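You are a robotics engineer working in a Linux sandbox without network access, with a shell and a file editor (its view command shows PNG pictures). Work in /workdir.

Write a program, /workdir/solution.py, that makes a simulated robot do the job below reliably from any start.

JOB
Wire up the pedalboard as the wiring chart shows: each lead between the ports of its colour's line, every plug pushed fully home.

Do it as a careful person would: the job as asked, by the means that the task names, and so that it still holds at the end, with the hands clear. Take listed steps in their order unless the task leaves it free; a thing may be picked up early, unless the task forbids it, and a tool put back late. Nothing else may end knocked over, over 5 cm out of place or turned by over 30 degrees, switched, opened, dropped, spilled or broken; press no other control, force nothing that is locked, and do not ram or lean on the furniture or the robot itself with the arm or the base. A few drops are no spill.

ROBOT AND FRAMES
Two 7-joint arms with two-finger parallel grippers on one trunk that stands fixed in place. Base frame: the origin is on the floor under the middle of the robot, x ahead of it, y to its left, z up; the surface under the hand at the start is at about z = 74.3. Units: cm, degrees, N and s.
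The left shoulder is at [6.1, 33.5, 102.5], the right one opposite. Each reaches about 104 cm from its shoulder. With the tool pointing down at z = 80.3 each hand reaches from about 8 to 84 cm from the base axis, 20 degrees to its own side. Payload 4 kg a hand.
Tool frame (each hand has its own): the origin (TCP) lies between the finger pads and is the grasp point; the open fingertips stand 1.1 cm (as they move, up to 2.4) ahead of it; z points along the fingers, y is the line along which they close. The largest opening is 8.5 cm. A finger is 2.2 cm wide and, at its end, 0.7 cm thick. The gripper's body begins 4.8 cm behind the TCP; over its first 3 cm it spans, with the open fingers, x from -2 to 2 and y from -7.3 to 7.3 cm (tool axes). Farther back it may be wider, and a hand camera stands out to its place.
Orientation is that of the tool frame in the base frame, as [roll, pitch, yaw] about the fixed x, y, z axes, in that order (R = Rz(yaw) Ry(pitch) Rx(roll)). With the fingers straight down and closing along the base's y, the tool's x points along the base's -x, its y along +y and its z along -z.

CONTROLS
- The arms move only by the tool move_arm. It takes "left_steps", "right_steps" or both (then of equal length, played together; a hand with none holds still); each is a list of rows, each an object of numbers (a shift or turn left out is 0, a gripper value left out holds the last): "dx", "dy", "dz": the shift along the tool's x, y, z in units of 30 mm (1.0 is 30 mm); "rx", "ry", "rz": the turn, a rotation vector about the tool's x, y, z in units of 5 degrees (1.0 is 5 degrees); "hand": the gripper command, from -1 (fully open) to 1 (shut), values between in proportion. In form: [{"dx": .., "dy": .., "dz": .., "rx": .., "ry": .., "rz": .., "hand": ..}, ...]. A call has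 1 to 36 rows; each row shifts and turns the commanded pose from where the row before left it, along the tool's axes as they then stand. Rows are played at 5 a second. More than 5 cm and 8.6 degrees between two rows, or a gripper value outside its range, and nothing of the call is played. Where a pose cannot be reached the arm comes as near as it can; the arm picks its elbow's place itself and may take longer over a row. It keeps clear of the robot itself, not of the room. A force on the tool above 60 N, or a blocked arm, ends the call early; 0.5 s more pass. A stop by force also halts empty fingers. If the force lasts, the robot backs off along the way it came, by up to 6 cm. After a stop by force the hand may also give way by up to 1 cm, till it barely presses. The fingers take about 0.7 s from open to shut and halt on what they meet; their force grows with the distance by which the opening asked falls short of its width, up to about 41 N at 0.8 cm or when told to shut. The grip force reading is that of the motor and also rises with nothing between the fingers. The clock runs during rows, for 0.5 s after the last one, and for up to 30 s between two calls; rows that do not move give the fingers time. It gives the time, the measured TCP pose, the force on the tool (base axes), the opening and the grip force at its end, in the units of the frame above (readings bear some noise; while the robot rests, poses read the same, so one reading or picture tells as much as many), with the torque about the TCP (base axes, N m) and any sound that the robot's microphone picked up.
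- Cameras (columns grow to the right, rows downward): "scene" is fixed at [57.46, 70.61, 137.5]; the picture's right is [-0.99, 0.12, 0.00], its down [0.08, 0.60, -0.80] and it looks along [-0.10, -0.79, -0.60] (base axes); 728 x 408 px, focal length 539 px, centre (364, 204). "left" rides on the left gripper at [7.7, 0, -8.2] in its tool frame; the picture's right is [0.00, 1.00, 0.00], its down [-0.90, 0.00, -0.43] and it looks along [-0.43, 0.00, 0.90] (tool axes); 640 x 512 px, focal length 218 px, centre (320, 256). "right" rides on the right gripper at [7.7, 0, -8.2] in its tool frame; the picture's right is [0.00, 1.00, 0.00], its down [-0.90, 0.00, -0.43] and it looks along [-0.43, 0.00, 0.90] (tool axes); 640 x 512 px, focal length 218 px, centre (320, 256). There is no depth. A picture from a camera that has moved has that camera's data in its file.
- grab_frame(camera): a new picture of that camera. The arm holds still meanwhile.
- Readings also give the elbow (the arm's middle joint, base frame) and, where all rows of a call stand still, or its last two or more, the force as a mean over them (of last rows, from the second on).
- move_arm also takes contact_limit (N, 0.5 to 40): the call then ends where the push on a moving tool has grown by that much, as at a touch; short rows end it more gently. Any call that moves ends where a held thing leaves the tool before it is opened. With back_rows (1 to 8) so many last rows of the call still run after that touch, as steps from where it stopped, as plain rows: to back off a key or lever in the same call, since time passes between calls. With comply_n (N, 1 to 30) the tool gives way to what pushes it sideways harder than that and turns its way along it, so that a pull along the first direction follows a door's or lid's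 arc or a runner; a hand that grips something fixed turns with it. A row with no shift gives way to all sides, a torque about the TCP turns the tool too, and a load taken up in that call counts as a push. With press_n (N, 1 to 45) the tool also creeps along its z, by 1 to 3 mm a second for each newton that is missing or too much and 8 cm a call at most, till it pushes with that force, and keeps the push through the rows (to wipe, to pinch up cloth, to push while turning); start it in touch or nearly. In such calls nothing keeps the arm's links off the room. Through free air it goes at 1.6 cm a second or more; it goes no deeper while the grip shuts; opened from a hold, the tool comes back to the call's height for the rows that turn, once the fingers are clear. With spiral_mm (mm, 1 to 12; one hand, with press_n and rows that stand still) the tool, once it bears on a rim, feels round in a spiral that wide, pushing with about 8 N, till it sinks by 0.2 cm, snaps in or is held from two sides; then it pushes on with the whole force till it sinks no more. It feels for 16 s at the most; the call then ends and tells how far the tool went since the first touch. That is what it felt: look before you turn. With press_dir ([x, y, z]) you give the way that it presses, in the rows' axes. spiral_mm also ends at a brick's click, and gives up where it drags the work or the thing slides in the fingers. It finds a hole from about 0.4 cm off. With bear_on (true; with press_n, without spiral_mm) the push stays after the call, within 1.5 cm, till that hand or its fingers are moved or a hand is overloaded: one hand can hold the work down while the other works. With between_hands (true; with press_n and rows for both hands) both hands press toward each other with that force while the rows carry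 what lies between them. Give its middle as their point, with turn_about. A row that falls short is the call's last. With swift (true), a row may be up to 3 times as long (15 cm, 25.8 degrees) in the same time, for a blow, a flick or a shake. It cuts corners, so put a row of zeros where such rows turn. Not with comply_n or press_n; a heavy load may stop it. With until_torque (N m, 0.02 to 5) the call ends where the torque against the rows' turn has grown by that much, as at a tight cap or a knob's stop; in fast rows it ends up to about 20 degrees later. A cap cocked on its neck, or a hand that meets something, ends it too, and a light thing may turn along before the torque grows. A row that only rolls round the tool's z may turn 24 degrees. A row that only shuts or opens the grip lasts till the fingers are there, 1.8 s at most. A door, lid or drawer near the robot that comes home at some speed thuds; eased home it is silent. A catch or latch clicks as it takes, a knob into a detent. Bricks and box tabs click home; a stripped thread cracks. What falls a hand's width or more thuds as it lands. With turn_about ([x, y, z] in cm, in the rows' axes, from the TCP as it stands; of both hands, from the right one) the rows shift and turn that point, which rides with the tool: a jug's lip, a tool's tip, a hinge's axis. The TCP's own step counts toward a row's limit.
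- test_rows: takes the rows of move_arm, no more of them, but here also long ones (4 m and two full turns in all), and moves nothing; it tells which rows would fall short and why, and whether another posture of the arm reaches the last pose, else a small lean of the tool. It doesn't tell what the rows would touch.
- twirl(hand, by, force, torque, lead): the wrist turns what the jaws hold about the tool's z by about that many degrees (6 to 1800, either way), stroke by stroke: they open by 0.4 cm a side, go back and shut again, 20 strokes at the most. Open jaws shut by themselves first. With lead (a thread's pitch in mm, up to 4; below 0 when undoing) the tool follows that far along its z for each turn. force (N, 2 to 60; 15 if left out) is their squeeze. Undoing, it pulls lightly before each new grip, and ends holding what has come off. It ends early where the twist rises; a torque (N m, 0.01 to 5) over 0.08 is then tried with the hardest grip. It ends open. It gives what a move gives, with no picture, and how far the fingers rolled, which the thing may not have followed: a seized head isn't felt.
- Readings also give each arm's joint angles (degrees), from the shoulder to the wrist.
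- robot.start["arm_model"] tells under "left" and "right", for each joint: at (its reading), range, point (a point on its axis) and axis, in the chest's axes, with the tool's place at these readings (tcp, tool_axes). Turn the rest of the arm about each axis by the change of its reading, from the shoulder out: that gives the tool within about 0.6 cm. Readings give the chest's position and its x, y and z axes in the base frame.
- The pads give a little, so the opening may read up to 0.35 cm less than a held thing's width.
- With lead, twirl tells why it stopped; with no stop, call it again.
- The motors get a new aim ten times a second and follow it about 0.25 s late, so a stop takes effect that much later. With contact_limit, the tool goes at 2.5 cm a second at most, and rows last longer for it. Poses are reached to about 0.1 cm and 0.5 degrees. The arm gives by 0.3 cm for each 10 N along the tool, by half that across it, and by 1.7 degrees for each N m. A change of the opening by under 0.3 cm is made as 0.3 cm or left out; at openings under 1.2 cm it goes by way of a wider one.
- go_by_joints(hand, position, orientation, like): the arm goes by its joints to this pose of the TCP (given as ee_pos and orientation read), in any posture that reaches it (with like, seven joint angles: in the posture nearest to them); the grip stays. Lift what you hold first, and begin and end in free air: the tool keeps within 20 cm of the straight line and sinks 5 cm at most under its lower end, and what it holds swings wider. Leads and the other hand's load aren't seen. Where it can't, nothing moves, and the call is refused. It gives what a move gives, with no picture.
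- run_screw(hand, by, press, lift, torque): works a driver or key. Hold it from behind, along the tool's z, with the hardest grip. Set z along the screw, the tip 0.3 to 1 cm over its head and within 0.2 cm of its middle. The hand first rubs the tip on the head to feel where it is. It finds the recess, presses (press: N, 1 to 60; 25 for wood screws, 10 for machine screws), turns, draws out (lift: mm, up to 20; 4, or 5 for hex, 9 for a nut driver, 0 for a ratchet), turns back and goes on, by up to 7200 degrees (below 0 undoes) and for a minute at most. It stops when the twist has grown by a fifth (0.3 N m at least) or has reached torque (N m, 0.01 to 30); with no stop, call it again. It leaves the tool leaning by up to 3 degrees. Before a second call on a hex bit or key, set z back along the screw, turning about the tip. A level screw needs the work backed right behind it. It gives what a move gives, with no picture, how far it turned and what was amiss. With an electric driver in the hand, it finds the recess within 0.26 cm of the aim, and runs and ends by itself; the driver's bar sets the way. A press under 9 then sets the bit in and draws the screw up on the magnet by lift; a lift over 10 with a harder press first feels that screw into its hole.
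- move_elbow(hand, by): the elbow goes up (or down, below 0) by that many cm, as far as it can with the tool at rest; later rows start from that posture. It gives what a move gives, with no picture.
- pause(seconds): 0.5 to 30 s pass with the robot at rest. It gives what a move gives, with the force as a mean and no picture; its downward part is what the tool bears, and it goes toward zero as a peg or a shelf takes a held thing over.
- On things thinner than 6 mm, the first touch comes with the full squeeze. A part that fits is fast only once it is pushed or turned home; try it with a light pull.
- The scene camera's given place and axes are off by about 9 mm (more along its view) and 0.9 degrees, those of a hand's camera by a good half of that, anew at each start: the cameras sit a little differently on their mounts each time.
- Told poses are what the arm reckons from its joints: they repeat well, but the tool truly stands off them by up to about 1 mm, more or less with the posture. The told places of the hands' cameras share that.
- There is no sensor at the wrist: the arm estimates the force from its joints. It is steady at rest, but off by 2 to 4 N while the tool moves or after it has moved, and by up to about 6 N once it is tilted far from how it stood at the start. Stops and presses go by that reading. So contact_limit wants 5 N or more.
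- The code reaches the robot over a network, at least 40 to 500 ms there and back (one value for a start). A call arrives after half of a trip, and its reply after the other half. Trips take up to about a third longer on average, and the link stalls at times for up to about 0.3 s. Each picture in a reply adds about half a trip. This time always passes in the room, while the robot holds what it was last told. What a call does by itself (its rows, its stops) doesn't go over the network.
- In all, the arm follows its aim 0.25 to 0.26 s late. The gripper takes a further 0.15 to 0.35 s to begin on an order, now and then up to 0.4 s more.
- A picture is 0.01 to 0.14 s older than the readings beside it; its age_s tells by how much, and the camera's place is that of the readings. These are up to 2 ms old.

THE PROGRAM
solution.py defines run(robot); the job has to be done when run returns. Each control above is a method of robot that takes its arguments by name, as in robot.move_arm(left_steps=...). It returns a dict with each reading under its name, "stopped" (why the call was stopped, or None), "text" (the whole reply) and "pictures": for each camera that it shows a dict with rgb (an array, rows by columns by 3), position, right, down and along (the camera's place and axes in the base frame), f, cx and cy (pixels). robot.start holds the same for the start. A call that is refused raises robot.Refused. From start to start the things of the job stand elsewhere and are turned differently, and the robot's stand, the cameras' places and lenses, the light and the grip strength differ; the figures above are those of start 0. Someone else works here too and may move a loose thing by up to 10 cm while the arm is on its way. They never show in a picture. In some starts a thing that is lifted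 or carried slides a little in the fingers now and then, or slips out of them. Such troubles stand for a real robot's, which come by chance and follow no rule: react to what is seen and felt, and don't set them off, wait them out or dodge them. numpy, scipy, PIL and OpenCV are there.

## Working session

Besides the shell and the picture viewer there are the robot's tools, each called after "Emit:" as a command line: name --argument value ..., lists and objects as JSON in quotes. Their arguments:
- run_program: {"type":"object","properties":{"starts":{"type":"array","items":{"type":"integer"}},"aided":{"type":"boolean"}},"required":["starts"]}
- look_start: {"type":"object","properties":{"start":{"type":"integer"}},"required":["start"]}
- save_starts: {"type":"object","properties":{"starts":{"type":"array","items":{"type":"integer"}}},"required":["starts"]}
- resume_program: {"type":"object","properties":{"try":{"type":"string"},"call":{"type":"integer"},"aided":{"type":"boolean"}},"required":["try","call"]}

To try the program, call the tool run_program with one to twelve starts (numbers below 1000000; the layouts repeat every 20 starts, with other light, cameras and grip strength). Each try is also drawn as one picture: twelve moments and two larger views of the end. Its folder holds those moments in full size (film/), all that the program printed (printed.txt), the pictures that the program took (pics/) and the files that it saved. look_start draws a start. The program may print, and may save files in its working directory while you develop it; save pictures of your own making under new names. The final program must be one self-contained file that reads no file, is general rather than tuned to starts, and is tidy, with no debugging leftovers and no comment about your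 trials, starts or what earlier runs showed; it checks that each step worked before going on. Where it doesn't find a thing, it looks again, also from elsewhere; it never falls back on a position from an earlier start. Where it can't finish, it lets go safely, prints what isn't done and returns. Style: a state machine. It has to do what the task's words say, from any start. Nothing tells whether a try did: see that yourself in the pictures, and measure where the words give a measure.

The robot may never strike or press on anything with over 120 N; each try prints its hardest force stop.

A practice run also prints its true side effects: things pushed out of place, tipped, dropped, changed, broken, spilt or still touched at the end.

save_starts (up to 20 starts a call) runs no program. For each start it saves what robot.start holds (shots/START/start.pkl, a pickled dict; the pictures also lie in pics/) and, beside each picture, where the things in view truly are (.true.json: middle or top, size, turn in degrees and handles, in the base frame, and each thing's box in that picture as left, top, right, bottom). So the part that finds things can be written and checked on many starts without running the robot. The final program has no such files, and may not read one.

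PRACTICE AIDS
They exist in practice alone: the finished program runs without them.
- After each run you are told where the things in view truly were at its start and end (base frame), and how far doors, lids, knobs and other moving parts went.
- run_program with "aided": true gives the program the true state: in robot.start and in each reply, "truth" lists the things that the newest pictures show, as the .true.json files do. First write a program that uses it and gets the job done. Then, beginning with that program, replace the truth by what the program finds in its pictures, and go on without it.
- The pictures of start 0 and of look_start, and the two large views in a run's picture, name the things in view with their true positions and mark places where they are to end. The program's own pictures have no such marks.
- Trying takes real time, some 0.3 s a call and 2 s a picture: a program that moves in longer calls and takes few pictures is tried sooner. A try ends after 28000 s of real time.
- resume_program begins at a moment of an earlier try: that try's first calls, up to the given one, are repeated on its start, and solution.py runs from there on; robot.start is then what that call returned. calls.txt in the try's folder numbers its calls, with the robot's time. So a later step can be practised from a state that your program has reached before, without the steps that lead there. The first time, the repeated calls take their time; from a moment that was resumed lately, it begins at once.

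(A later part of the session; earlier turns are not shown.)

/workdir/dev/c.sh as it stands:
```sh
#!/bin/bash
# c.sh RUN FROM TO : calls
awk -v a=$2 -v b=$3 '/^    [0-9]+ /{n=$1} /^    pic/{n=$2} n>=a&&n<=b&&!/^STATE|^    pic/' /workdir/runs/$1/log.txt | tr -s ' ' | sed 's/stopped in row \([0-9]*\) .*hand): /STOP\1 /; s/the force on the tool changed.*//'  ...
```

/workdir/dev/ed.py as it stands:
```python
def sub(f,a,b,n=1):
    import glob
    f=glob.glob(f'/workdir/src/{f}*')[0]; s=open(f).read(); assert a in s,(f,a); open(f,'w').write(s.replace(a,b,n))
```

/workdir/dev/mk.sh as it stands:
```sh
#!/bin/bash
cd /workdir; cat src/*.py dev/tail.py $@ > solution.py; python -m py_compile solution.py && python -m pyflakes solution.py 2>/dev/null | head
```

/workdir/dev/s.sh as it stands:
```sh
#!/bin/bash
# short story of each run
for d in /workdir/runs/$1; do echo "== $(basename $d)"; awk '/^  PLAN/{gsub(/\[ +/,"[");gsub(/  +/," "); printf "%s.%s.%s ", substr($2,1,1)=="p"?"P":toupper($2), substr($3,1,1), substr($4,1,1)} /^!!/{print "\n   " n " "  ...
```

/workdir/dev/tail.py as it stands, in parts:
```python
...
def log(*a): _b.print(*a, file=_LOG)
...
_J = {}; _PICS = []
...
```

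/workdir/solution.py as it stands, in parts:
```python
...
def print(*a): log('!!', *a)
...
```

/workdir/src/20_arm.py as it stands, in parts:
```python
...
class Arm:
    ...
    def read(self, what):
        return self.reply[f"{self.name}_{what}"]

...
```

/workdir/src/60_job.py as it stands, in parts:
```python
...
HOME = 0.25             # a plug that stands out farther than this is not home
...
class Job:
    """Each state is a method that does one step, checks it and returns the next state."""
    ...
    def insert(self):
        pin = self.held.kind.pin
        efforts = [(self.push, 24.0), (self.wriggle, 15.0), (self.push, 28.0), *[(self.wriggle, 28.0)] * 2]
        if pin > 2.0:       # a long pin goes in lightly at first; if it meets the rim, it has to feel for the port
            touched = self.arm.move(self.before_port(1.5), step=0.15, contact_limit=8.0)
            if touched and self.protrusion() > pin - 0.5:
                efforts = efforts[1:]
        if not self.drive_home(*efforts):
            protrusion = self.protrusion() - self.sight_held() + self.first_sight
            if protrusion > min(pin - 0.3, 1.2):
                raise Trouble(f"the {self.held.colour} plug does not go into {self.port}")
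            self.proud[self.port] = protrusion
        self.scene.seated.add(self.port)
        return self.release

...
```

```bash
cd /workdir; dev/c.sh 027_start7014 272 286 150; echo; dev/c.sh 027_start7014 538 585 170 | grep -v "h[-]*5 l"; echo; dev/c.sh 027_start7015 126 137 150
```

```text
 272 r 8 t528 [-13.17 -11.93 20.04] h-5 l0 r0 F [-1.1 0. 0.5] gap 2.38 
 loose y[-25.2 23.2 -3.85] h108 p0 s0.97 | w[-7.82 17.1 -3.95] h91 p0 s1.00 | w[ -9.53 -27.54 -3.95] h-89 p0 s0.98 | r[-14.47 21.26 -3.95] h88 p0 s0.9
 PLAN plug right y[-25.2 23.2 -3.85] h108 p0 s0.97 heading -72 roll 0 gap 2.4 -> FUZZ OUT None
 274 r 12 t532 [-19.47 19.85 4.9 ] h-72 l0 r0 F [-1.6 -1.9 0.1] gap 2.38 
 276 r 6 t534 [-27.97 16.93 4.91] h-71 l0 r0 F [-1.1 0.1 -0.5] gap 2.38 
 aimed plug right y[-25.17 23.21 -3.85] h110 p0 s0.98 heading -70 roll 0 gap 2.4 -> FUZZ OUT None
 278 r 3 t536 [-25.06 22.69 4.85] h-70 l0 r0 F [ 0.5 -0.3 1.1] gap 2.38 
 279 r 11 {'cont': 6.0} t540 [-25.1 22.66 -1.52] h-70 l0 r0 F [0.3 0.1 1.7] gap 2.38 
 280 r 13 {'cont': 5.0} t542 [-25.05 22.65 -2.05] h-70 l0 r0 F [-0.8 -0.5 1.5] gap 2.38 STOP11 
 281 r 1 t544 [-25.04 22.65 -2.02] h-70 l0 r0 F [-1.6 -0.5 1.1] gap 1.37 
 SIGHT 0.02000000000000135
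 283 r 2 {'cont': 9.0} t546 [-25.04 22.7 1.44] h-70 l0 r0 F [ 0.3 -1.3 -1.2] gap 1.37 
 284 r 22 {'cont': 9.0} t550 [-20.43 16.32 2.72] h-106 l-0 r-0 F [-1.5 0.5 0. ] gap 0.0 STOP5 the held thing left the tool; the commanded pose is now 
!! Setback in carry: the right arm did not arrive: STOP5 the held thing left the tool; the commanded pose is now the measured one
 285 r 1 t551 [-20.43 16.33 2.72] h-106 l-0 r-0 F [-1.6 0.6 -0.1] gap 0.0 
 286 r 1 t552 [-20.43 16.33 2.72] h-106 l-0 r-0 F [-1.5 0.6 0. ] gap 1.3 

 aimed plug right w[-18.92 -7.64 -3.95] h-13 p0 s0.99 heading -13 roll 0 gap 2.2 -> ECHO DC None
 539 r 3 t1007 [-19.2 -7.56 4.89] h-13 l0 r0 F [ 0.8 -1.3 -1.6] gap 2.09 
 540 r 11 {'cont': 6.0} t1010 [-19.12 -7.61 -1.5 ] h-13 l0 r-0 F [-0.4 -1.2 1.9] gap 2.09 
 541 r 13 {'cont': 5.0} t1012 [-19.09 -7.58 -2.06] h-13 l0 r-0 F [-0.6 -0.4 1.5] gap 2.09 STOP9 
 542 r 1 t1014 [-19.07 -7.56 -2.04] h-13 l0 r0 F [0. 0.3 0.6] gap 1.15 
 SIGHT 1.3322676295501878e-15
 544 r 2 {'cont': 9.0} t1016 [-19.15 -7.6 1.49] h-13 l0 r0 F [-0.1 -0.7 -1.5] gap 1.15 
 545 r 13 {'cont': 9.0} t1025 [-3.89 -6.98 1.9 ] h-0 l0 r0 F [-0.9 -1.9 1.2] gap 1.12 
 SIGHT 0.04000000000000137
 547 r 1 t1026 [-2.94 -7.01 1.96] h-0 l0 r0 F [-1.9 -0.7 -0.3] gap 1.12 
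!! INJECTED weak push
 548 r 22 {'cont': 9.0} t1029 [-1.93 -7.04 1.84] h0 l1 r-0 F [-2.9 0.3 -1.8] gap 1.12 STOP13 
 SIGHT 0.0800000000000014
 550 r 1 t1030 [-1.97 -7.05 1.83] h0 l1 r0 F [-2.1 -0.4 -3.4] gap 1.12 
 551 r 1 t1032 [-1.93 -6.92 1.95] h0 l1 r0 F [-1.4 0.1 -1.1] gap 1.87 
 552 r 3 t1033 [-1.97 -7.01 5.92] h0 l1 r0 F [-1.2 -1.2 -2. ] gap 1.87 
 553 r 4 t1035 [-4.37 -6.95 6.89] h0 l1 r-0 F [-2.2 -1.6 -0.6] gap 1.87 
 554 r 9 {'cont': 6.0} t1037 [-4.3 -6.91 1.9 ] h0 l0 r-0 F [ 0.2 -0.8 0.9] gap 1.87 
 555 r 1 t1039 [-4.31 -6.93 1.91] h0 l1 r-0 F [-0.1 -1.1 1.1] gap 0.72 
 556 r 15 {'cont': 32.0} t1043 [-4.2 -6.92 1.34] h1 l-1 r-0 F [-29.8 -1.1 1.3] gap 0.72 
 557 r 1 t1044 [-4.24 -6.91 1.41] h0 l-0 r-0 F [-1.8 -3.6 1.1] gap 0.72 
 558 r 3 {'pres': 28.0, 'spir': 4.0} t1061 [-4.32 -7.2 1.12] h1 l-0 r4 F [-8.8 0.7 3.4] gap 0.68 
 559 r 1 t1062 [-4.32 -7.21 1.11] h1 l-0 r4 F [-8.8 0.7 3.3] gap 0.68 
 560 r 1 t1064 [-4.35 -7.2 1.11] h1 l-1 r4 F [-2. -0.3 0.3] gap 1.4 
 561 r 3 t1065 [-3.83 -7.73 5.08] h0 l-0 r4 F [-0.6 -0.5 -2.2] gap 1.4 
 562 r 6 t1067 [ -1.71 -13.2 12.99] h-0 l15 r-0 F [-1.1 -0.5 0.2] gap 2.41 
 564 r 7 t1070 [-1.95 1.02 10.99] h-0 l15 r0 F [ 0. -0.8 -2.2] gap 2.41 
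 566 r 7 t1072 [-1.86 14.98 10.99] h-0 l15 r0 F [-1.2 0.3 0.2] gap 2.41 
 568 r 5 t1074 [ 1.09 20. 11.02] h-0 l15 r0 F [-0.6 -1. -0.8] gap 2.41 
 570 r 6 t1077 [ 1.11 7.99 10.99] h-0 l15 r0 F [-0.9 -1. -0.6] gap 2.41 
 572 r 7 t1079 [ 1.02 -6.04 11.02] h-0 l15 r0 F [-0.7 0.9 -0.6] gap 2.41 
 574 r 7 t1081 [ 1.02 -18.09 15. ] h-0 l15 r0 F [-0.5 -1.7 1.1] gap 2.41 
 SEATS {'ECHO OUT': -0.12, 'AMP INPUT': -0.11, 'FUZZ OUT': -0.08, 'ECHO IN': -0.08, 'POWER 2': None, 'ECHO DC': None, 'POWER 1': None, 'FUZZ DC': None}
 loose w[-2.68 -7.18 -3.95] h8 p0 s1.00 | w[-8.28 17.65 -3.95] h22 p0 s1.00 | r[-14.48 21.28 -3.95] h87 p0 s0.91 | r[-16.48 -23.13 -3.95] h-92 p0 s0.90
 PLAN tug right w[-7.73 -7.84 -4.31] h5 p0 s0.00 heading 5 roll 0 gap 1.5 -> ECHO DC (array([-13.73, -6.84, -2.11]), 5)
 aimed tug right w[-7.72 -7.89 -3.71] h5 p0 s0.72 heading 5 roll 0 gap 1.5 -> ECHO DC (array([-13.73, -6.84, -2.11]), 5)

 126 l 3 t254 [-13.39 -10.99 25.74] h5 l-0 r-0 F [ 2. 0. -1.3] gap 2.33 
 127 l go_by_joints {'hand': 'left', 'posi': [40.0, 55.0, 104.3], 'orie': [180.0, 0.0, -120.0], 'like': [-40.0, 18.0, 10.0, 90.0, -3.0, 72.0, 122.0]} 
 PLAN relay right g[-13.77 11.46 -3.85] h79 p0 s0.92 heading -101 roll 0 gap 2.4 -> ECHO OUT (array([-11. , 9. , -2.11]), -101)
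 128 r 18 t264 [-10.45 5.6 4.76] h-101 l0 r-0 F [-1.3 -1.7 -0.3] gap 2.41 
 130 r 6 t267 [-19.35 7.28 4.81] h-101 l0 r0 F [ 0.4 -1.3 -1.2] gap 2.41 
 aimed relay right g[-13.91 11.48 -3.85] h80 p0 s0.98 heading -100 roll 0 gap 1.9 -> ECHO OUT (array([-11. , 9. , -2.11]), -101)
 132 r 3 t270 [-14.18 10.88 5.1 ] h-100 l0 r0 F [ 0. -1.5 0.1] gap 1.92 
 133 r 11 {'cont': 6.0} t273 [-14.18 10.88 -1.27] h-100 l0 r0 F [-1.7 -2. -0.2] gap 1.89 
 134 r 6 {'cont': 5.0} t275 [-14.03 10.86 -1.68] h-100 l-0 r0 F [-0.9 -1.7 3.2] gap 1.92 
 135 r 1 t276 [-14.01 10.86 -1.7 ] h-100 l-0 r0 F [-1.5 -1.5 4.8] gap 1.29 
 136 r 3 {'cont': 9.0} t280 [-14.16 10.86 3.73] h-100 l0 r0 F [ 0. -0.9 -2.5] gap 0.0 STOP3 the held thing left the tool; the commanded pose is now th
!! Setback in lay_down: the right arm did not arrive: STOP3 the held thing left the tool; the commanded pose is now the measured one
 137 r 1 t281 [-14.15 10.88 3.76] h-100 l0 r0 F [ 0.1 -0.5 -2.8] gap 0.0 
```

```bash
cd /workdir; grep -c "weak push" runs/027*/log.txt; grep -c "STATE insert" runs/027*/log.txt; tail -22 solution.py
```

```text
runs/027_start7002/log.txt:0
runs/027_start7003/log.txt:0
runs/027_start7006/log.txt:0
runs/027_start7011/log.txt:0
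runs/027_start7014/log.txt:1
runs/027_start7015/log.txt:0
runs/027_start7002/log.txt:8
runs/027_start7003/log.txt:8
runs/027_start7006/log.txt:8
runs/027_start7011/log.txt:8
runs/027_start7014/log.txt:9
runs/027_start7015/log.txt:8

_R = {}
_bring0 = Job.bring
def _bring(self, *poses):
    rng = _R.setdefault('r', np.random.default_rng(int(abs(self.board.origin[0]) * 1e4)))
    if _J['state'] in ('carry', 'lay_down') and len(poses) > 1 and rng.random() < (0.33 if _J['state'] == 'carry' else 0.1):
        k = int(rng.integers(1, len(poses) + 1)); _bring0(self, *poses[:k])
        self.arm.set_gap(2.6); self.arm.play([{}] * 2); self.arm.set_gap(0.0)
        raise Trouble('INJECTED drop %s at %s' % (self.held.colour, self.board.to_board(self.arm.pose.pos)))
    _bring0(self, *poses)
Job.bring = _bring
_lu0 = Job.line_up
def line_up(self):
    if _R['r'].random() < 0.2: raise Trouble('INJECTED slide')
    return _lu0(self)
Job.line_up = line_up
_dh0 = Job.drive_home
def drive_home(self, *efforts):
    if _J['state'] == 'insert' and _R['r'].random() < 0.2:
        log('!! INJECTED weak push'); return _dh0(self, (self.push, 9.0))
    return _dh0(self, *efforts)
Job.drive_home = drive_home
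```

```bash
cd /workdir; cat > /tmp/e.py <<'EOF'
exec(open('/workdir/dev/ed.py').read())
sub('60','''            if protrusion > min(pin - 0.3, 1.2):
''','''            if protrusion > max(pin - 1.8, HOME):       # it would not stay in by itself
''')
EOF
python /tmp/e.py; cat > dev/inject2.py <<'EOF'

_dh0 = Job.drive_home; _DONE = set()
def drive_home(self, *efforts):
    if _J['state'] == 'insert' and self.port not in _DONE:
        _DONE.add(self.port); log('!! INJECTED weak push'); return _dh0(self, (self.push, 8.0))
    return _dh0(self, *efforts)
Job.drive_home = drive_home
EOF
dev/mk.sh dev/inject2.py
```

```text
(no output)
```

Emit:
run_program --starts '[7001,7013]' --aided true

```text
start 7001: the program ran to its end; ended at 1089 s after 455 calls; force stops 0; side effects: none; picture: runs/028_start7001/film.png
truly, at the start (base frame, cm): yellow patch lead middle [34.8, -0.8, 74.3]; yellow plug middle [33.0, 19.5, 74.6], turned 13.0 degrees; yellow plug middle [36.9, -21.1, 74.6], turned 26.0 degrees; green patch lead middle [46.2, -1.5, 74.3]; green plug middle [46.8, 18.9, 74.6], turned 10.0 degrees; green plug middle [45.8, -21.9, 74.6], turned 6.0 degrees; red power lead middle [42.5, -8.3, 74.3]; red plug middle [41.7, 14.1, 74.6], turned 75.0 degrees; red plug middle [43.5, -30.6, 74.6], turned 13.0 degrees; white power lead middle [52.2, -6.3, 74.3]; white plug middle [55.1, 15.9, 74.6], turned 6.0 degrees; white plug middle [49.5, -28.5, 74.6], turned 0.0 degrees; blue duster middle [53.4, -63.1, 76.4], its own corners [[57.3, -61.2, 74.4], [50.9, -53.4, 74.4], [59.6, -62.8, 76.7], [49.6, -74.9, 74.4]], 22% lying open
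truly, at the end (base frame, cm): yellow patch lead middle [47.7, -0.2, 76.8]; yellow plug middle [59.1, 2.0, 78.5], turned -96.0 degrees; yellow plug middle [59.1, -4.0, 78.5], turned -84.0 degrees; green patch lead middle [47.6, -15.2, 76.7]; green plug middle [59.1, -12.0, 78.5], turned -97.0 degrees; green plug middle [59.1, -19.8, 78.5], turned -65.0 degrees; red power lead middle [47.2, 13.4, 76.0]; red plug middle [58.6, 20.7, 78.5], turned 94.0 degrees; red plug middle [58.6, 6.0, 78.5], turned -39.0 degrees; white power lead middle [48.4, 4.6, 76.2]; white plug middle [58.6, 16.3, 78.5], turned 92.0 degrees; white plug middle [58.6, -8.0, 78.5], turned 89.0 degrees; blue duster middle [53.4, -63.1, 76.4], its own corners [[57.3, -61.2, 74.4], [50.9, -53.4, 74.4], [59.6, -62.8, 76.7], [49.6, -74.9, 74.4]], 22% lying open; cleaner bottle middle [38.5, -83.4, 79.4], turned -90.0 degrees; polish bottle middle [47.0, -83.4, 79.4], turned -90.0 degrees; fret oil bottle middle [55.5, -83.4, 79.4], turned -90.0 degrees
seated 8 moves 13 setbacks 4 t 1089.2

start 7013: the program ran to its end; ended at 1306 s after 575 calls; force stops 0; side effects: none; picture: runs/028_start7013/film.png
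truly, at the start (base frame, cm): yellow patch lead middle [48.1, 1.5, 74.3]; yellow plug middle [48.3, 21.9, 74.6], turned 7.0 degrees; yellow plug middle [48.2, -18.9, 74.6], turned 20.0 degrees; green patch lead middle [56.9, 0.9, 74.3]; green plug middle [56.2, 21.3, 74.6], turned 13.0 degrees; green plug middle [57.7, -19.5, 74.6], turned 9.0 degrees; red power lead middle [51.0, 7.8, 74.3]; red plug middle [50.6, 30.1, 74.6], turned 73.0 degrees; red plug middle [51.7, -14.6, 74.6], turned 12.0 degrees; white power lead middle [63.7, 4.5, 74.3]; white plug middle [61.4, 26.8, 74.6], turned 20.0 degrees; white plug middle [66.2, -17.7, 74.6], turned 14.0 degrees
truly, at the end (base frame, cm): yellow patch lead middle [57.7, 9.8, 76.8]; yellow plug middle [69.1, 12.0, 78.5], turned -120.0 degrees; yellow plug middle [69.1, 6.0, 78.5], turned -76.0 degrees; green patch lead middle [57.6, -5.3, 76.6]; green plug middle [69.1, -2.0, 78.5], turned 96.0 degrees; green plug middle [69.1, -9.8, 78.5], turned -84.0 degrees; red power lead middle [57.2, 23.5, 76.0]; red plug middle [68.6, 30.7, 78.5], turned 92.0 degrees; red plug middle [68.5, 16.0, 78.4], turned 83.0 degrees; white power lead middle [58.4, 14.8, 76.2]; white plug middle [68.6, 26.3, 78.5], turned 90.0 degrees; white plug middle [68.5, 2.0, 78.4], turned 88.0 degrees; cleaner bottle middle [48.5, -73.4, 79.4], turned -90.0 degrees; polish bottle middle [57.0, -73.4, 79.4], turned -90.0 degrees; blue duster middle [63.3, -53.1, 76.4], its own corners [[67.3, -51.2, 74.4], [60.9, -43.4, 74.4], [69.6, -52.8, 76.7], [59.5, -64.9, 74.4]], 22% lying open; fret oil bottle middle [65.5, -73.4, 79.4], turned -90.0 degrees
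seated 8 moves 18 setbacks 7 t 1305.4
```

```bash
cd /workdir; dev/s.sh '028*' | cut -c1-170
```

```text
== 028_start7001
RELAY.l.w P.r.g 
   73 !! INJECTED weak push
PRESS(78) spiral(84) P.l.g 
   113 !! INJECTED weak push
PRESS(118) spiral(124) P.r.y 
   153 !! INJECTED weak push
PRESS(158) spiral(164) P.l.y 
   197 !! INJECTED weak push
PRESS(202) spiral(208) P.r.w 
   236 !! INJECTED weak push

   237 !! Setback in insert: the white plug does not go into ECHO DC
P.r.w P.l.w 
   293 !! INJECTED weak push

   294 !! Setback in insert: the white plug does not go into POWER 2
P.r.w P.r.r 
   350 !! INJECTED weak push

   351 !! Setback in insert: the red plug does not go into FUZZ DC
P.r.r P.l.r 
   408 !! INJECTED weak push

   409 !! Setback in insert: the red plug does not go into POWER 1
P.r.r 
   455 !! Done: every plug is home in its port.

     SEATS {'-0.1, '-0.09, '-0.08, '-0.06, '-0.06, '-0.04, '-0.0, '-0.0}
== 028_start7013
RELAY.r.w 
   44 !! Setback in pick: the fingers have shut to 0.00 cm
TUG.r.w 
   60 !! Setback in pick: the fingers met something 0.55 cm too high
TUG.r.w RELAY.r.w P.r.g 
   121 !! INJECTED weak push
PRESS(126) spiral(132) PRESS(148) spiral(155) P.l.g 
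   184 !! INJECTED weak push
PRESS(189) spiral(195) 
   199 !! Setback in inspect: the left arm did not arrive: it fell short
P.l.y 
   222 !! INJECTED weak push
PRESS(227) spiral(233) PRESS(249) spiral(256) P.l.y 
   283 !! INJECTED weak push
PRESS(288) spiral(294) RELAY.r.w P.r.w 
   341 !! INJECTED weak push

   342 !! Setback in insert: the white plug does not go into ECHO DC
P.r.w P.l.w 
   397 !! INJECTED weak push

   398 !! Setback in insert: the white plug does not go into POWER 2
P.l.w P.l.r 
   452 !! INJECTED weak push

   453 !! Setback in insert: the red plug does not go into FUZZ DC
RELAY.r.r P.l.r P.l.r 
   530 !! INJECTED weak push

   531 !! Setback in insert: the red plug does not go into POWER 1
P.l.r 
   575 !! Done: every plug is home in its port.

     SEATS {'-0.09, '-0.11, '-0.08, '-0.08, '-0.07, '-0.0, '-0.02, '0.06}
```

```bash
cd /workdir; dev/c.sh 028_start7001 73 90 150; dev/c.sh 028_start7001 118 128 150; echo; dev/c.sh 028_start7013 121 160 150 | grep -v l15; dev/c.sh 028_start7013 194 204 250
```

```text
 73 r 14 {'cont': 8.0} t140 [ -4.23 -18.84 1.77] h0 l-0 r-0 F [-5.5 -2.6 2.5] gap 1.36 
!! INJECTED weak push
 74 r 23 {'cont': 8.0} t143 [ -3.43 -18.86 1.74] h-0 l-0 r0 F [-2.1 0.5 -0.7] gap 1.36 STOP10 
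 SIGHT -0.09999999999999876
 76 r 1 t145 [ -3.45 -18.86 1.71] h0 l0 r-0 F [-1.7 -1. -1.5] gap 1.36 
 77 r 1 t146 [ -3.44 -18.71 1.79] h0 l0 r0 F [ 0.4 -0.1 -1.6] gap 2.12 
 78 r 3 t148 [ -3.51 -18.7 5.79] h0 l1 r0 F [ 0.1 0.2 -0.1] gap 2.12 
 79 r 6 t150 [ -6.14 -18.65 6.7 ] h0 l1 r-0 F [-0.8 -0.1 -1.2] gap 1.79 
 80 r 9 {'cont': 6.0} t152 [ -6.02 -18.83 1.76] h0 l-0 r0 F [-0.7 1.5 1.2] gap 1.79 
 81 r 1 t154 [ -6.04 -18.85 1.77] h0 l-0 r0 F [-0.4 1.4 1.4] gap 0.69 
 82 r 20 {'cont': 32.0} t159 [ -5.71 -18.81 1.61] h0 l-2 r-0 F [-31.6 1.2 7.3] gap 0.71 
 83 r 1 t160 [ -5.73 -18.84 1.72] h0 l-2 r-0 F [-0.6 0.1 0.1] gap 0.71 
 84 r 3 {'pres': 28.0, 'spir': 4.0} t169 [ -4.44 -18.85 1.91] h1 l-9 r-1 F [-3. 0.8 0.8] gap 0.71 snap STOP3 it sank and bears again, or is held from 
 85 r 1 t170 [ -4.45 -18.85 1.91] h1 l-9 r-1 F [-3.1 0.7 1.3] gap 0.71 
 86 r 1 t172 [ -4.31 -18.86 1.87] h1 l-9 r-1 F [-0.9 -0.2 -0.3] gap 1.4 
 87 r 3 t173 [ -3.75 -18.85 5.8 ] h1 l-9 r-1 F [ 0.2 0.9 -2.5] gap 1.4 
 88 r 7 t176 [ -2.03 -13.01 12.95] h0 l15 r-0 F [-1. -0.7 1.7] gap 2.39 
 90 r 7 t178 [-1.96 1.01 10.98] h0 l15 r-0 F [0.6 1.4 0.5] gap 2.39 
 118 l 3 t238 [ -3.56 -11.03 5.85] h-0 l0 r0 F [-0.1 0.1 -0.3] gap 2.12 
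 119 l 4 t240 [ -6.06 -10.96 6.7 ] h-0 l0 r-0 F [-1. 0.8 -1.4] gap 1.79 
 120 l 9 {'cont': 6.0} t242 [ -6.05 -11.04 1.61] h-0 l0 r-0 F [ 1.4 0.6 -0.2] gap 1.79 
 121 l 1 t244 [ -6.07 -10.97 1.66] h-0 l0 r-0 F [ 1.1 3. -0.1] gap 0.64 
 122 l 20 {'cont': 32.0} t248 [ -5.71 -11.04 1.62] h-1 l-1 r1 F [-2.2 4.5 1.9] gap 0.71 STOP18 
 123 l 1 t249 [ -5.71 -11.04 1.62] h-1 l-1 r1 F [-2. 4.1 1.8] gap 0.71 
 124 l 3 {'pres': 28.0, 'spir': 4.0} t259 [ -4.44 -10.98 1.77] h-1 l-6 r2 F [-1.1 1.8 -2.8] gap 0.71 snap STOP3 it sank and bears again, or is held fr
 125 l 1 t260 [ -4.44 -10.98 1.78] h-1 l-6 r2 F [-0.9 1.3 -2.9] gap 0.71 
 126 l 1 t261 [ -4.38 -10.99 1.7 ] h-1 l-6 r2 F [ 0.5 -0.4 -2.8] gap 1.4 
 127 l 3 t263 [ -4.01 -11.15 5.72] h-1 l-6 r2 F [ 1.1 -1.3 0.3] gap 1.4 
 128 l 6 t265 [ -1.93 -13. 12.97] h0 l15 r0 F [ 1.4 1.3 -0.1] gap 2.39 

 121 r 14 {'cont': 8.0} t242 [ -4.2 -18.76 1.81] h-0 l-0 r-0 F [-8.8 -2.8 -1.8] gap 1.35 
!! INJECTED weak push
 122 r 23 {'cont': 8.0} t245 [ -3.43 -18.78 1.7 ] h-0 l-0 r-0 F [-2.2 -1.3 -3.5] gap 1.35 STOP9 
 SIGHT 1.3322676295501878e-15
 124 r 1 t246 [ -3.43 -18.78 1.7 ] h-0 l-0 r-0 F [-2.3 -1.6 -2.6] gap 1.35 
 125 r 1 t248 [ -3.43 -18.78 1.7 ] h-0 l-0 r-0 F [-2.5 -1.6 -2.1] gap 2.01 
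 126 r 3 t249 [ -3.45 -18.77 5.78] h-0 l-0 r0 F [-0.6 -0.1 -3.9] gap 2.01 
 127 r 6 t251 [ -5.98 -18.79 6.72] h0 l0 r-0 F [ 0.5 0. -2.8] gap 2.01 
 128 r 9 {'cont': 6.0} t254 [ -5.98 -18.79 1.7 ] h0 l0 r-0 F [-0.9 -1.2 0.1] gap 2.01 
 129 r 1 t255 [ -5.97 -18.81 1.72] h0 l0 r-0 F [-0.7 -1.3 0. ] gap 0.69 
 130 r 20 {'cont': 32.0} t260 [ -5.67 -18.72 1.58] h0 l-1 r-1 F [-31.6 -2.7 6.7] gap 0.73 
 131 r 1 t261 [ -5.69 -18.73 1.66] h0 l-1 r-1 F [-1.4 -1. 0. ] gap 0.73 
 132 r 3 {'pres': 28.0, 'spir': 4.0} t278 [ -5.66 -18.72 1.84] h1 l-2 r-3 F [-5.7 2.2 -5.3] gap 0.73 
 133 r 1 t280 [ -5.66 -18.72 1.84] h1 l-2 r-3 F [-5.6 2.2 -5.5] gap 0.73 
 134 r 1 t282 [ -5.66 -18.71 1.82] h0 l-2 r-3 F [ 0. -0.3 -1.1] gap 1.39 
 135 r 3 t283 [ -5.04 -18.82 6.25] h0 l-1 r-3 F [-0.7 -1. -1.7] gap 1.39 
 136 r 6 t285 [ -1.61 -13.3 13.49] h-0 l16 r0 F [ 1.8 -1.1 -0.8] gap 2.41 
 SEATS {'ECHO OUT': None, 'AMP INPUT': 0.98, 'FUZZ OUT': None, 'ECHO IN': None, 'POWER 2': None, 'ECHO DC': None, 'POWER 1': None, 'FUZZ DC': None}
 150 r 6 t302 [ -5.98 -18.9 6.75] h0 l0 r-0 F [-1.8 -0.2 -1.9] gap 1.88 
 151 r 9 {'cont': 6.0} t305 [ -5.89 -18.88 1.69] h0 l0 r-0 F [-2. -1. -0.2] gap 1.88 
 152 r 1 t307 [ -5.9 -18.87 1.7 ] h0 l0 r-0 F [-1.7 -0.8 -0.2] gap 0.69 
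 153 r 19 {'cont': 32.0} t311 [ -5.7 -18.78 1.63] h0 l-1 r-1 F [-4.4 -2.3 1.4] gap 0.73 STOP17 
 154 r 1 t312 [ -5.7 -18.78 1.63] h0 l-1 r-1 F [-4.5 -2.3 1.7] gap 0.73 
 155 r 3 {'pres': 28.0, 'spir': 4.0} t322 [ -4.43 -18.77 1.82] h0 l-8 r-2 F [-5.2 -1. 1.2] gap 0.73 snap STOP3 it sank and bears again, or is held fro
 156 r 1 t323 [ -4.43 -18.75 1.82] h0 l-8 r-2 F [-5.5 -1.4 0.7] gap 0.73 
 157 r 1 t324 [ -4.41 -18.76 1.79] h0 l-8 r-2 F [-3.9 -1. -0.6] gap 1.39 
 158 r 3 t326 [ -3.8 -18.58 5.78] h0 l-8 r-2 F [-0.5 -1.1 -1.6] gap 1.39 
 194 l 1 t399 [ -5.76 -11.17 1.57] h-0 l-1 r1 F [-1.6 2.4 6.1] gap 0.76 
 195 l 3 {'pres': 28.0, 'spir': 4.0} t409 [ -4.46 -11.1 1.79] h-1 l-7 r2 F [-1.3 1.5 1.5] gap 0.73 snap STOP3 it sank and bears again, or is held from two sides; the commanded pose is now the measured one 
 196 l 1 t410 [ -4.46 -11.1 1.79] h-1 l-7 r2 F [-1.5 1.5 1.7] gap 0.73 
 197 l 1 t411 [ -4.47 -11.33 1.72] h-1 l-7 r2 F [-1.4 0.1 3.2] gap 1.35 
 198 l 3 t413 [ -4.24 -11.06 4.26] h-1 l-7 r1 F [-0.9 0.2 -0.1] gap 1.39 [29.0, 81.1, -32.2, 2.1, 29.6, 103.7, 150.5] ['left hand out of reach, approached as far as the arm can: row 3 (row 3: joint 4 at its end (1 is at the shoulder); short by 1.4 cm
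 199 l 9 t416 [ -2.28 -12.82 11.53] h0 l15 r-0 F [1.3 0.1 1.2] gap 2.41 
!! Setback in inspect: the left arm did not arrive: it fell short
 200 l 1 t417 [ -2.28 -12.87 11.59] h0 l15 r-0 F [ 0.9 -0.1 2. ] gap 2.41 
 201 l 1 t418 [ -2.28 -12.86 11.59] h0 l15 r-0 F [1. 0. 1.9] gap 3.07 
 202 l 3 t420 [ -3.39 -12.84 15.52] h0 l15 r-0 F [ 1.3 -1.1 0.2] gap 3.07 
 203 l 7 t422 [-21.84 -12.71 25.81] h0 l0 r-0 F [1. 0.4 1.1] gap 3.07 
 204 l go_by_joints {'hand': 'left', 'posi': [40.0, 55.0, 104.3], 'orie': [180.0, 0.0, -120.0], 'like': [-40.0, 18.0, 10.0, 90.0, -3.0, 72.0, 122.0]} t426 [-29.76 46. 25.83] h60 l0 r0 F [ 0.3 -1.4 1.4] gap 3.07 [-46.1, 14.8, -17.0, 90.6, 4.5, 75.2, 1
```

```bash
cd /workdir; cat src/*.py > solution.py; python -m py_compile solution.py; wc -l solution.py; grep -n -i -E "truth|open\(|pickle|debug|trial|log\(|print\(" solution.py; grep -n -E "#|\"\"\"" solution.py | grep -i -E "start|run|tried|test|seen" ; sed -n '/^class Job/,$p' solution.py | sed -n '95,420p'
```

```text
1555 solution.py
178:                mask = np.log((low + 5.0) / (TABLE_GREY + 5.0)) / 0.4 - np.clip(saturation - 0.12, 0.0, None) * 6.0
453:        trial, mounts = unpack(p)
456:            points = trial.to_base([[0.0, PORTS[name], 0.0] for name in ports]) + wobble
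1179:                print(f"Setback in {state.__name__}: {trouble}")
1546:            print("Not done: the pedalboard or its chart could not be made out, and no lead is plugged in.")
1550:        print(f"Not done: {'; '.join(lacking)}." if lacking else "Done: every plug is home in its port.")
385:    """Find the two pedals side by side, seen from above: how well they fit, and the board's frame."""
888:    """Where the plug's grip ends up if a point `length` cm along its cord goes from `start` to one of `ends`."""
970:        """A plug that cannot be seen is taken to be where the cord from its partner is lost from sight."""
1012:        self.tried = Counter()          # how often each action has been chosen for each port
1077:        """The harm done at the lead's other end if its cord goes from `start`, `behind` cm from the plug, to `ends`."""
1526:        """Let go safely, then go on from what can be seen."""
        for arm in self.arms:
            self.take_turn(arm)
            side = arm.side
            arm.go(self.board_pose(-12.0, 8.0 * side, 20.0, lean=20.0), gap=FULL_GAP)
            for x, y, z, heading, lean, roll in ((-10, 4, 12, 5, 20, 0), (-7, 4, 7, 45, 0, 0), (-7, 6, 7, -15, 5, 0),
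                                                 (-8, 8, 6, 5, 10, -20), (-8, 16, 6, 15, 10, 0)):
                arm.go(arm.within_reach(self.board_pose(x, y * side, z, heading * side, lean, roll * side)))
                view = arm.look()
                sightings.append((arm.name, view, match_ports(view, self.board, 2.5)))
            arm.grey = table_grey(view, self.board)
            if sum(bool(ports) for hand, _, ports in sightings if hand == arm.name) < 3:
                raise Trouble(f"the {arm.name} camera does not find the ports")
        self.board, mounts, error = fit_board(self.board, [sighting for sighting in sightings if sighting[2]])
        if error > 0.5:
            raise Trouble("the views of the ports do not agree")
        for arm in self.arms:
            arm.mount = mounts[arm.name]
        return self.read_chart

    def read_chart(self):
        for x, y, z, lean in ((10, -4, 30, 45), (8, -4, 38, 35), (10, -14, 32, 40), (10, 6, 32, 40), (0, -4, 34, 45)):
            self.arm.go(self.arm.within_reach(self.board_pose(x, y, z, lean=lean)))
            wiring = read_wiring(self.arm.look(), self.board)
            if wiring:
                self.scene = Scene(self.board, wiring)
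                self.planner = Planner(self.scene, self.arms)
                return self.survey
        raise Trouble("the chart cannot be read")

    def survey(self):
        """Find the plugs that still lie on the table."""
        scene = self.scene
        if not any(map(scene.free_ports, scene.wiring)):
            return self.inspect
        self.take_turn(self.arm)
        scene.views, scene.loose = self.look_down((-6, 6, 20), (-13, -12, 20)), []
        scene.add_plugs(scene.views)
        for y in (20, -24):
            if any(map(scene.missing, scene.wiring)):
                scene.add_plugs(self.look_down((-6, y, 16), (-14, y, 16)))
        scene.add_stand_ins()
        return self.choose

    def choose(self):
        self.moves += 1
        if self.moves > MOST_MOVES:
            return self.finish
        self.plan = self.planner.next_plan(self.arm)
        if not self.plan:
            self.planner.try_harder()
            raise Trouble("no plug can be taken")
        self.take_turn(self.plan.grasp.arm)
        return self.aim

    # ------------------------------------------------------------ taking hold

    def aim(self):
        """Look at the place from close by; the lead may have been moved."""
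        plan, old = self.plan, self.plan.grasp.plug
        pose = Pose(old.grip + (FINGERTIP - old.kind.radius) * UP, plan.grasp.pose.heading)
        ahead, left = direction(pose.heading), direction(pose.heading + 90.0)
        views = self.look_from(*[pose.shifted(4.5 * ahead + side * left + 7.0 * UP) for side in (-4.5, 4.5)])
        if plan.action == "tug":
            found = [piece for piece in [fit_cord(views, old)] if piece.score > 0.5]
        else:
            found = self.scene.find(views, old.colour, old.middle, (5.0, 5.0))
        if not found:
            raise Trouble(f"the {old.colour} lead is not where it was")
        plug = min(found, key=lambda plug: np.linalg.norm(plug.middle - old.middle))
        if self.scene.lift(plug) < 0.22:
            plug = self.scene.settled(plug, views)
        for grasp in self.planner.grasps(plan.action, plug, views, self.arm):
            if abs(grasp.pose.heading - pose.heading) < 60.0 \
                    and (plan.action != "plug" or np.isfinite(self.planner.effort(grasp, plan.port))):
                self.plan = replace(plan, grasp=grasp)
                return self.pick
        self.planner.misses.append(plan)        # counts twice, for a second look would show the same
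        raise Trouble(f"the {old.colour} lead cannot be taken as it lies")

    def sight_held(self):
        """How far the held plug seems shifted along its axis, judged by its rear end."""
        pose, held = self.arm.pose, self.held
        view = self.arm.look(gain=2.0 if held.colour == "white" else 1.0)      # it is dim between the fingers
        plug = replace(held, front=pose.to_base(held.front), axis=pose.axes @ held.axis)
        shifts, marks = slide_marks(view, plug, 1.5, 1.5)
        rear = marks[:, 2:4].mean(axis=1)
        if rear.max() < 0.5:
            raise Trouble(f"the {held.colour} plug is not seen in the fingers")
        return shifts[rear.argmax()]

    def pick(self):
        arm, grasp = self.arm, self.plan.grasp
        hover = grasp.pose.shifted(-7.0 * grasp.pose.axes[:, 2])
        arm.go(hover.at_height(max(arm.aim.pos[2], hover.pos[2])), hover, gap=grasp.gap)
        on_table = self.scene.lift(grasp.plug) < 0.1 and not grasp.shallow
        early = arm.touch_down(grasp.pose, past=0.7 if on_table else 0.0)
        if early > (0.4 if self.plan.action == "relay" else 0.27):
            raise Trouble(f"the fingers met something {early:.2f} cm too high")
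        arm.set_gap(0.0)
        off = abs(arm.gap - 2.0 * grasp.plug.kind.radius)
        if arm.empty or off > (0.25 if self.plan.action == "plug" else 0.6):
            raise Trouble(f"the fingers have shut to {arm.gap:.2f} cm")
        self.held, self.trail = grasp.held(arm.pose), [arm.pose]
        if self.plan.action != "plug":
            return self.lay_down
        self.first_sight = self.sight_held()
        if abs(self.first_sight) > 0.35:
            raise Trouble(f"the {self.held.colour} plug lies askew in the fingers")
        return self.carry

    def bring(self, *poses):
        """Move what is held, and stop if its cord pulls."""
        self.trail += poses
        self.arm.go(*poses, step=2.0, contact_limit=GUARD)

    def lay_down(self):
        arm, target = self.arm, self.plan.target
        lift = 6.0 if self.plan.action == "relay" and self.scene.seated else 1.8
        self.bring(arm.aim.shifted(-lift * arm.aim.axes[:, 2]))
        self.bring(*self.route(target.shifted(lift * UP), margin=0.3))
        arm.touch_down(target)
        return self.release

    def let_go(self):
        self.arm.let_go()
        self.held = self.plan = None

    def release(self):
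        self.let_go()
        return self.press_home if self.to_press() else self.survey

    # ------------------------------------------------------------ plugging in

    def before_port(self, distance):
        """The pose with the held plug on the port's axis, its body this far from the device."""
        inward = self.board.axes[:, 0]
        return holding_pose(self.held, self.board.port(self.port) - distance * inward, inward, self.roll)

    def protrusion(self):
        """How far the held plug's body still is from the device."""
        return -self.board.to_board(self.arm.pose.to_base(self.held.front))[0]

    def way_to_port(self, start, end):
        """The corners of the held plug's way.  It goes round the loops of other leads, so as not to hook them,
        and climbs meanwhile, so that its cord bends in the air and does not shove the far plug."""
        scene, colour = self.scene, self.held.colour
        (x0, y0, _), (x1, y1, _) = self.board.to_board([start, end])
        passed = [PORTS[port] for port in scene.seated - set(scene.wiring[colour])
                  if min(y0, y1) < PORTS[port] < max(y0, y1)]
        direct = [(x0, y0, 1.5), (x1 - 4.0, y1, 5.5), (x1, y1, 5.0)]
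        if passed:
            way, front = np.sign(y1 - y0), -LOOP_DEPTH - 6.0
            first, last = sorted([min(passed), max(passed)], key=lambda y: way * y)
            top = min(2.0 + 0.7 * abs(last - first), 16.0)
            points = self.board.to_base([
                direct[0], (min(x0, front + 7.0), y0 if way * (first - y0) < 5.0 else first - 5.0 * way, 1.5),
                (front, first, 2.0), (front, (first + last) / 2.0, 0.75 * top + 0.5), (front, last, top),
                (x1 - 4.0, y1, max(5.5, 0.65 * top)), direct[-1]])
            if scene.leash(colour, points[1:]).max() < self.held.kind.length - 3.0:
                return points
        return self.board.to_base(direct)

    def carry(self):
        arm = self.arm
        self.port = self.plan.port
        self.roll = plugging_roll(arm, self.held, self.board, self.port, self.scene.seated) or 0.0
        start, end = arm.aim, self.before_port(self.held.kind.pin + 1.5)
        end = replace(end, heading=arm.unwrap(end.heading))
        points = self.way_to_port(start.pos, end.pos)
        done = np.cumsum([0.0, *np.linalg.norm(np.diff(points, axis=0), axis=1)])
        turned = np.minimum(done / min(done[-2], 22.0), 1.0)
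        poses = [replace(start.toward(end, share), pos=point) for share, point in zip(turned, points)]
        self.bring(poses[0])
        self.bring(*self.route(*poses[1:], margin=0.3), end)
        return self.line_up

    def line_up(self):
        """Make sure that the plug still lies in the fingers as it did."""
        if abs(self.sight_held() - self.first_sight) > 0.25:
            raise Trouble(f"the {self.held.colour} plug has slid in the fingers")
        self.arm.go(self.before_port(self.held.kind.pin + 0.5))
        self.trail.append(self.arm.aim)
        return self.insert

    def push(self, force):
        """Push along the port's axis.  The arm gives under the load, so the aim goes deeper and leans against it."""
        goal = self.before_port(-1.8)
        goal = replace(goal, lean=goal.lean - 2.0 * np.sign(self.held.axis[0]))
        self.arm.move(self.before_port(min(self.protrusion(), 1.0) - 0.2), goal, step=0.15, contact_limit=force)

    def wriggle(self, force):
        """Press and circle, which finds the port or frees a wedged pin."""
        arm = self.arm
        arm.move(arm.pose)
        arm.play([{}] * 3, press_n=force, spiral_mm=4.0, press_dir=(self.board.axes[:, 0] @ arm.pose.axes).tolist())
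        arm.aim = arm.pose

    def drive_home(self, *efforts):
        """Make the efforts, each a way of pushing and its force, till the plug snaps home; tells whether it did."""
        self.arm.snapped = False
        for effort, force in efforts:
            if self.arm.empty:
                raise Trouble(f"the {self.held.colour} plug has left the fingers")
            effort(force)
            if self.arm.snapped:
                return True
        return False

    def insert(self):
        pin = self.held.kind.pin
        efforts = [(self.push, 24.0), (self.wriggle, 15.0), (self.push, 28.0), *[(self.wriggle, 28.0)] * 2]
        if pin > 2.0:       # a long pin goes in lightly at first; if it meets the rim, it has to feel for the port
            touched = self.arm.move(self.before_port(1.5), step=0.15, contact_limit=8.0)
            if touched and self.protrusion() > pin - 0.5:
                efforts = efforts[1:]
        if not self.drive_home(*efforts):
            protrusion = self.protrusion() - self.sight_held() + self.first_sight
            if protrusion > max(pin - 1.8, HOME):       # it would not stay in by itself
                raise Trouble(f"the {self.held.colour} plug does not go into {self.port}")
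            self.proud[self.port] = protrusion
        self.scene.seated.add(self.port)
        return self.release

    def to_press(self):
        return [port for port in self.proud if self.presses[port] < MOST_PRESSES]

    def press_home(self):
        """Take a plug that is in its port by the boot, and push against the back of its body."""
        self.port = self.to_press()[0]
        self.presses[self.port] += 1
        plug, others = self.scene.plug_in(self.port), self.scene.seated - {self.port}
        for way, arm in product((-1.0, 1.0), sorted(self.arms, key=lambda arm: arm is not self.arm)):
            held = replace(plug, front=np.array([way * (plug.kind.body + 1.3), 0.0, FINGERTIP - plug.kind.radius]),
                           axis=np.array([way, 0.0, 0.0]))
            self.roll = plugging_roll(arm, held, self.board, self.port, others)
            if self.roll is not None:
                break
        else:
            raise Trouble(f"neither hand reaches the plug in {self.port}")
        self.take_turn(arm)
        self.held, self.trail = held, []
        pose = self.before_port(max(self.proud[self.port], 0.0))
        self.travel(pose.shifted(-5.0 * pose.axes[:, 2]), gap=1.9)
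        arm.go(pose, step=0.6, contact_limit=6.0)
        arm.set_gap(0.0)
        self.drive_home((self.push, 32.0), (self.wriggle, 28.0))
        self.let_go()
        return self.inspect

    # ------------------------------------------------------------ checking and ending

    def inspect(self):
        """See which ports have their plug, and whether it is home."""
        scene, views = self.scene, []
        ports = [port for ports in scene.wiring.values() for port in ports]
        for x, ys in ((-2.0, (15.0, 1.0, -13.0)), (1.0, (20.0, 8.0, -6.0, -18.0))):
            views += self.look_from(*[self.board_pose(x, y, 11.0, lean=15.0) for y in ys])
            protrusions = {port: protrusion_in(views, scene.plug_in(port)) for port in ports}
            if all(protrusions[port] is not None and protrusions[port] < HOME for port in scene.seated):
                break
        scene.seated = {port for port in ports if protrusions[port] is not None}
        self.proud = {port: protrusions[port] for port in scene.seated if protrusions[port] > HOME}
        if self.to_press():
            return self.press_home
        return self.finish if len(scene.seated) == len(ports) else self.survey

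    def put_back(self):
        """Take what is held back along the way it came, and lower it to the table."""
        arm = self.arm
        nearest = int(np.argmin([np.linalg.norm(pose.pos - arm.pose.pos) for pose in self.trail]))
        if nearest == 0 or not arm.move(*self.trail[nearest:0:-1], step=2.0, contact_limit=GUARD):
            arm.touch_down(self.trail[0])
        elif clearance(arm.aim.at_height(self.trail[0].pos[2]), 2.4, self.board, self.scene.seated) > 0.0:
            arm.touch_down(arm.aim.at_height(self.trail[0].pos[2]))

    def recover(self):
        """Let go safely, then go on from what can be seen."""
        carried = self.held is not None
        if carried and self.trail and not self.arm.empty:
            self.put_back()
        if self.plan:
            self.planner.misses.append(self.plan)
        self.let_go()
        self.arm.park()
        if self.setbacks >= MOST_SETBACKS:
            return self.finish
        if not self.scene:
            return self.find_board
        return self.inspect if carried else self.survey

    def finish(self):
        self.arm.park()
        return self.report

    def report(self):
        if not self.scene:
            print("Not done: the pedalboard or its chart could not be made out, and no lead is plugged in.")
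            return None
        lacking = [f"the {colour} plug is not home in {port}" for colour, ports in self.scene.wiring.items()
                   for port in ports if port not in self.scene.seated or port in self.proud]
        print(f"Not done: {'; '.join(lacking)}." if lacking else "Done: every plug is home in its port.")
        return None


def run(robot):
    Job(robot).run()
```

```bash
cd /workdir; sed -i 's/trial, mounts = unpack(p)/moved, mounts = unpack(p)/; s/points = trial.to_base/points = moved.to_base/' src/30_board.py; cat src/*.py > solution.py; python -m py_compile solution.py; grep -c trial solution.py; md5sum solution.py; cp solution.py /tmp/final_v1.py; python -c "print([20100+i*1021 for i in range(20)])"
```

```text
0
ac3ccd78cf123825e847c3690c9a871e  solution.py
[20100, 21121, 22142, 23163, 24184, 25205, 26226, 27247, 28268, 29289, 30310, 31331, 32352, 33373, 34394, 35415, 36436, 37457, 38478, 39499]
```

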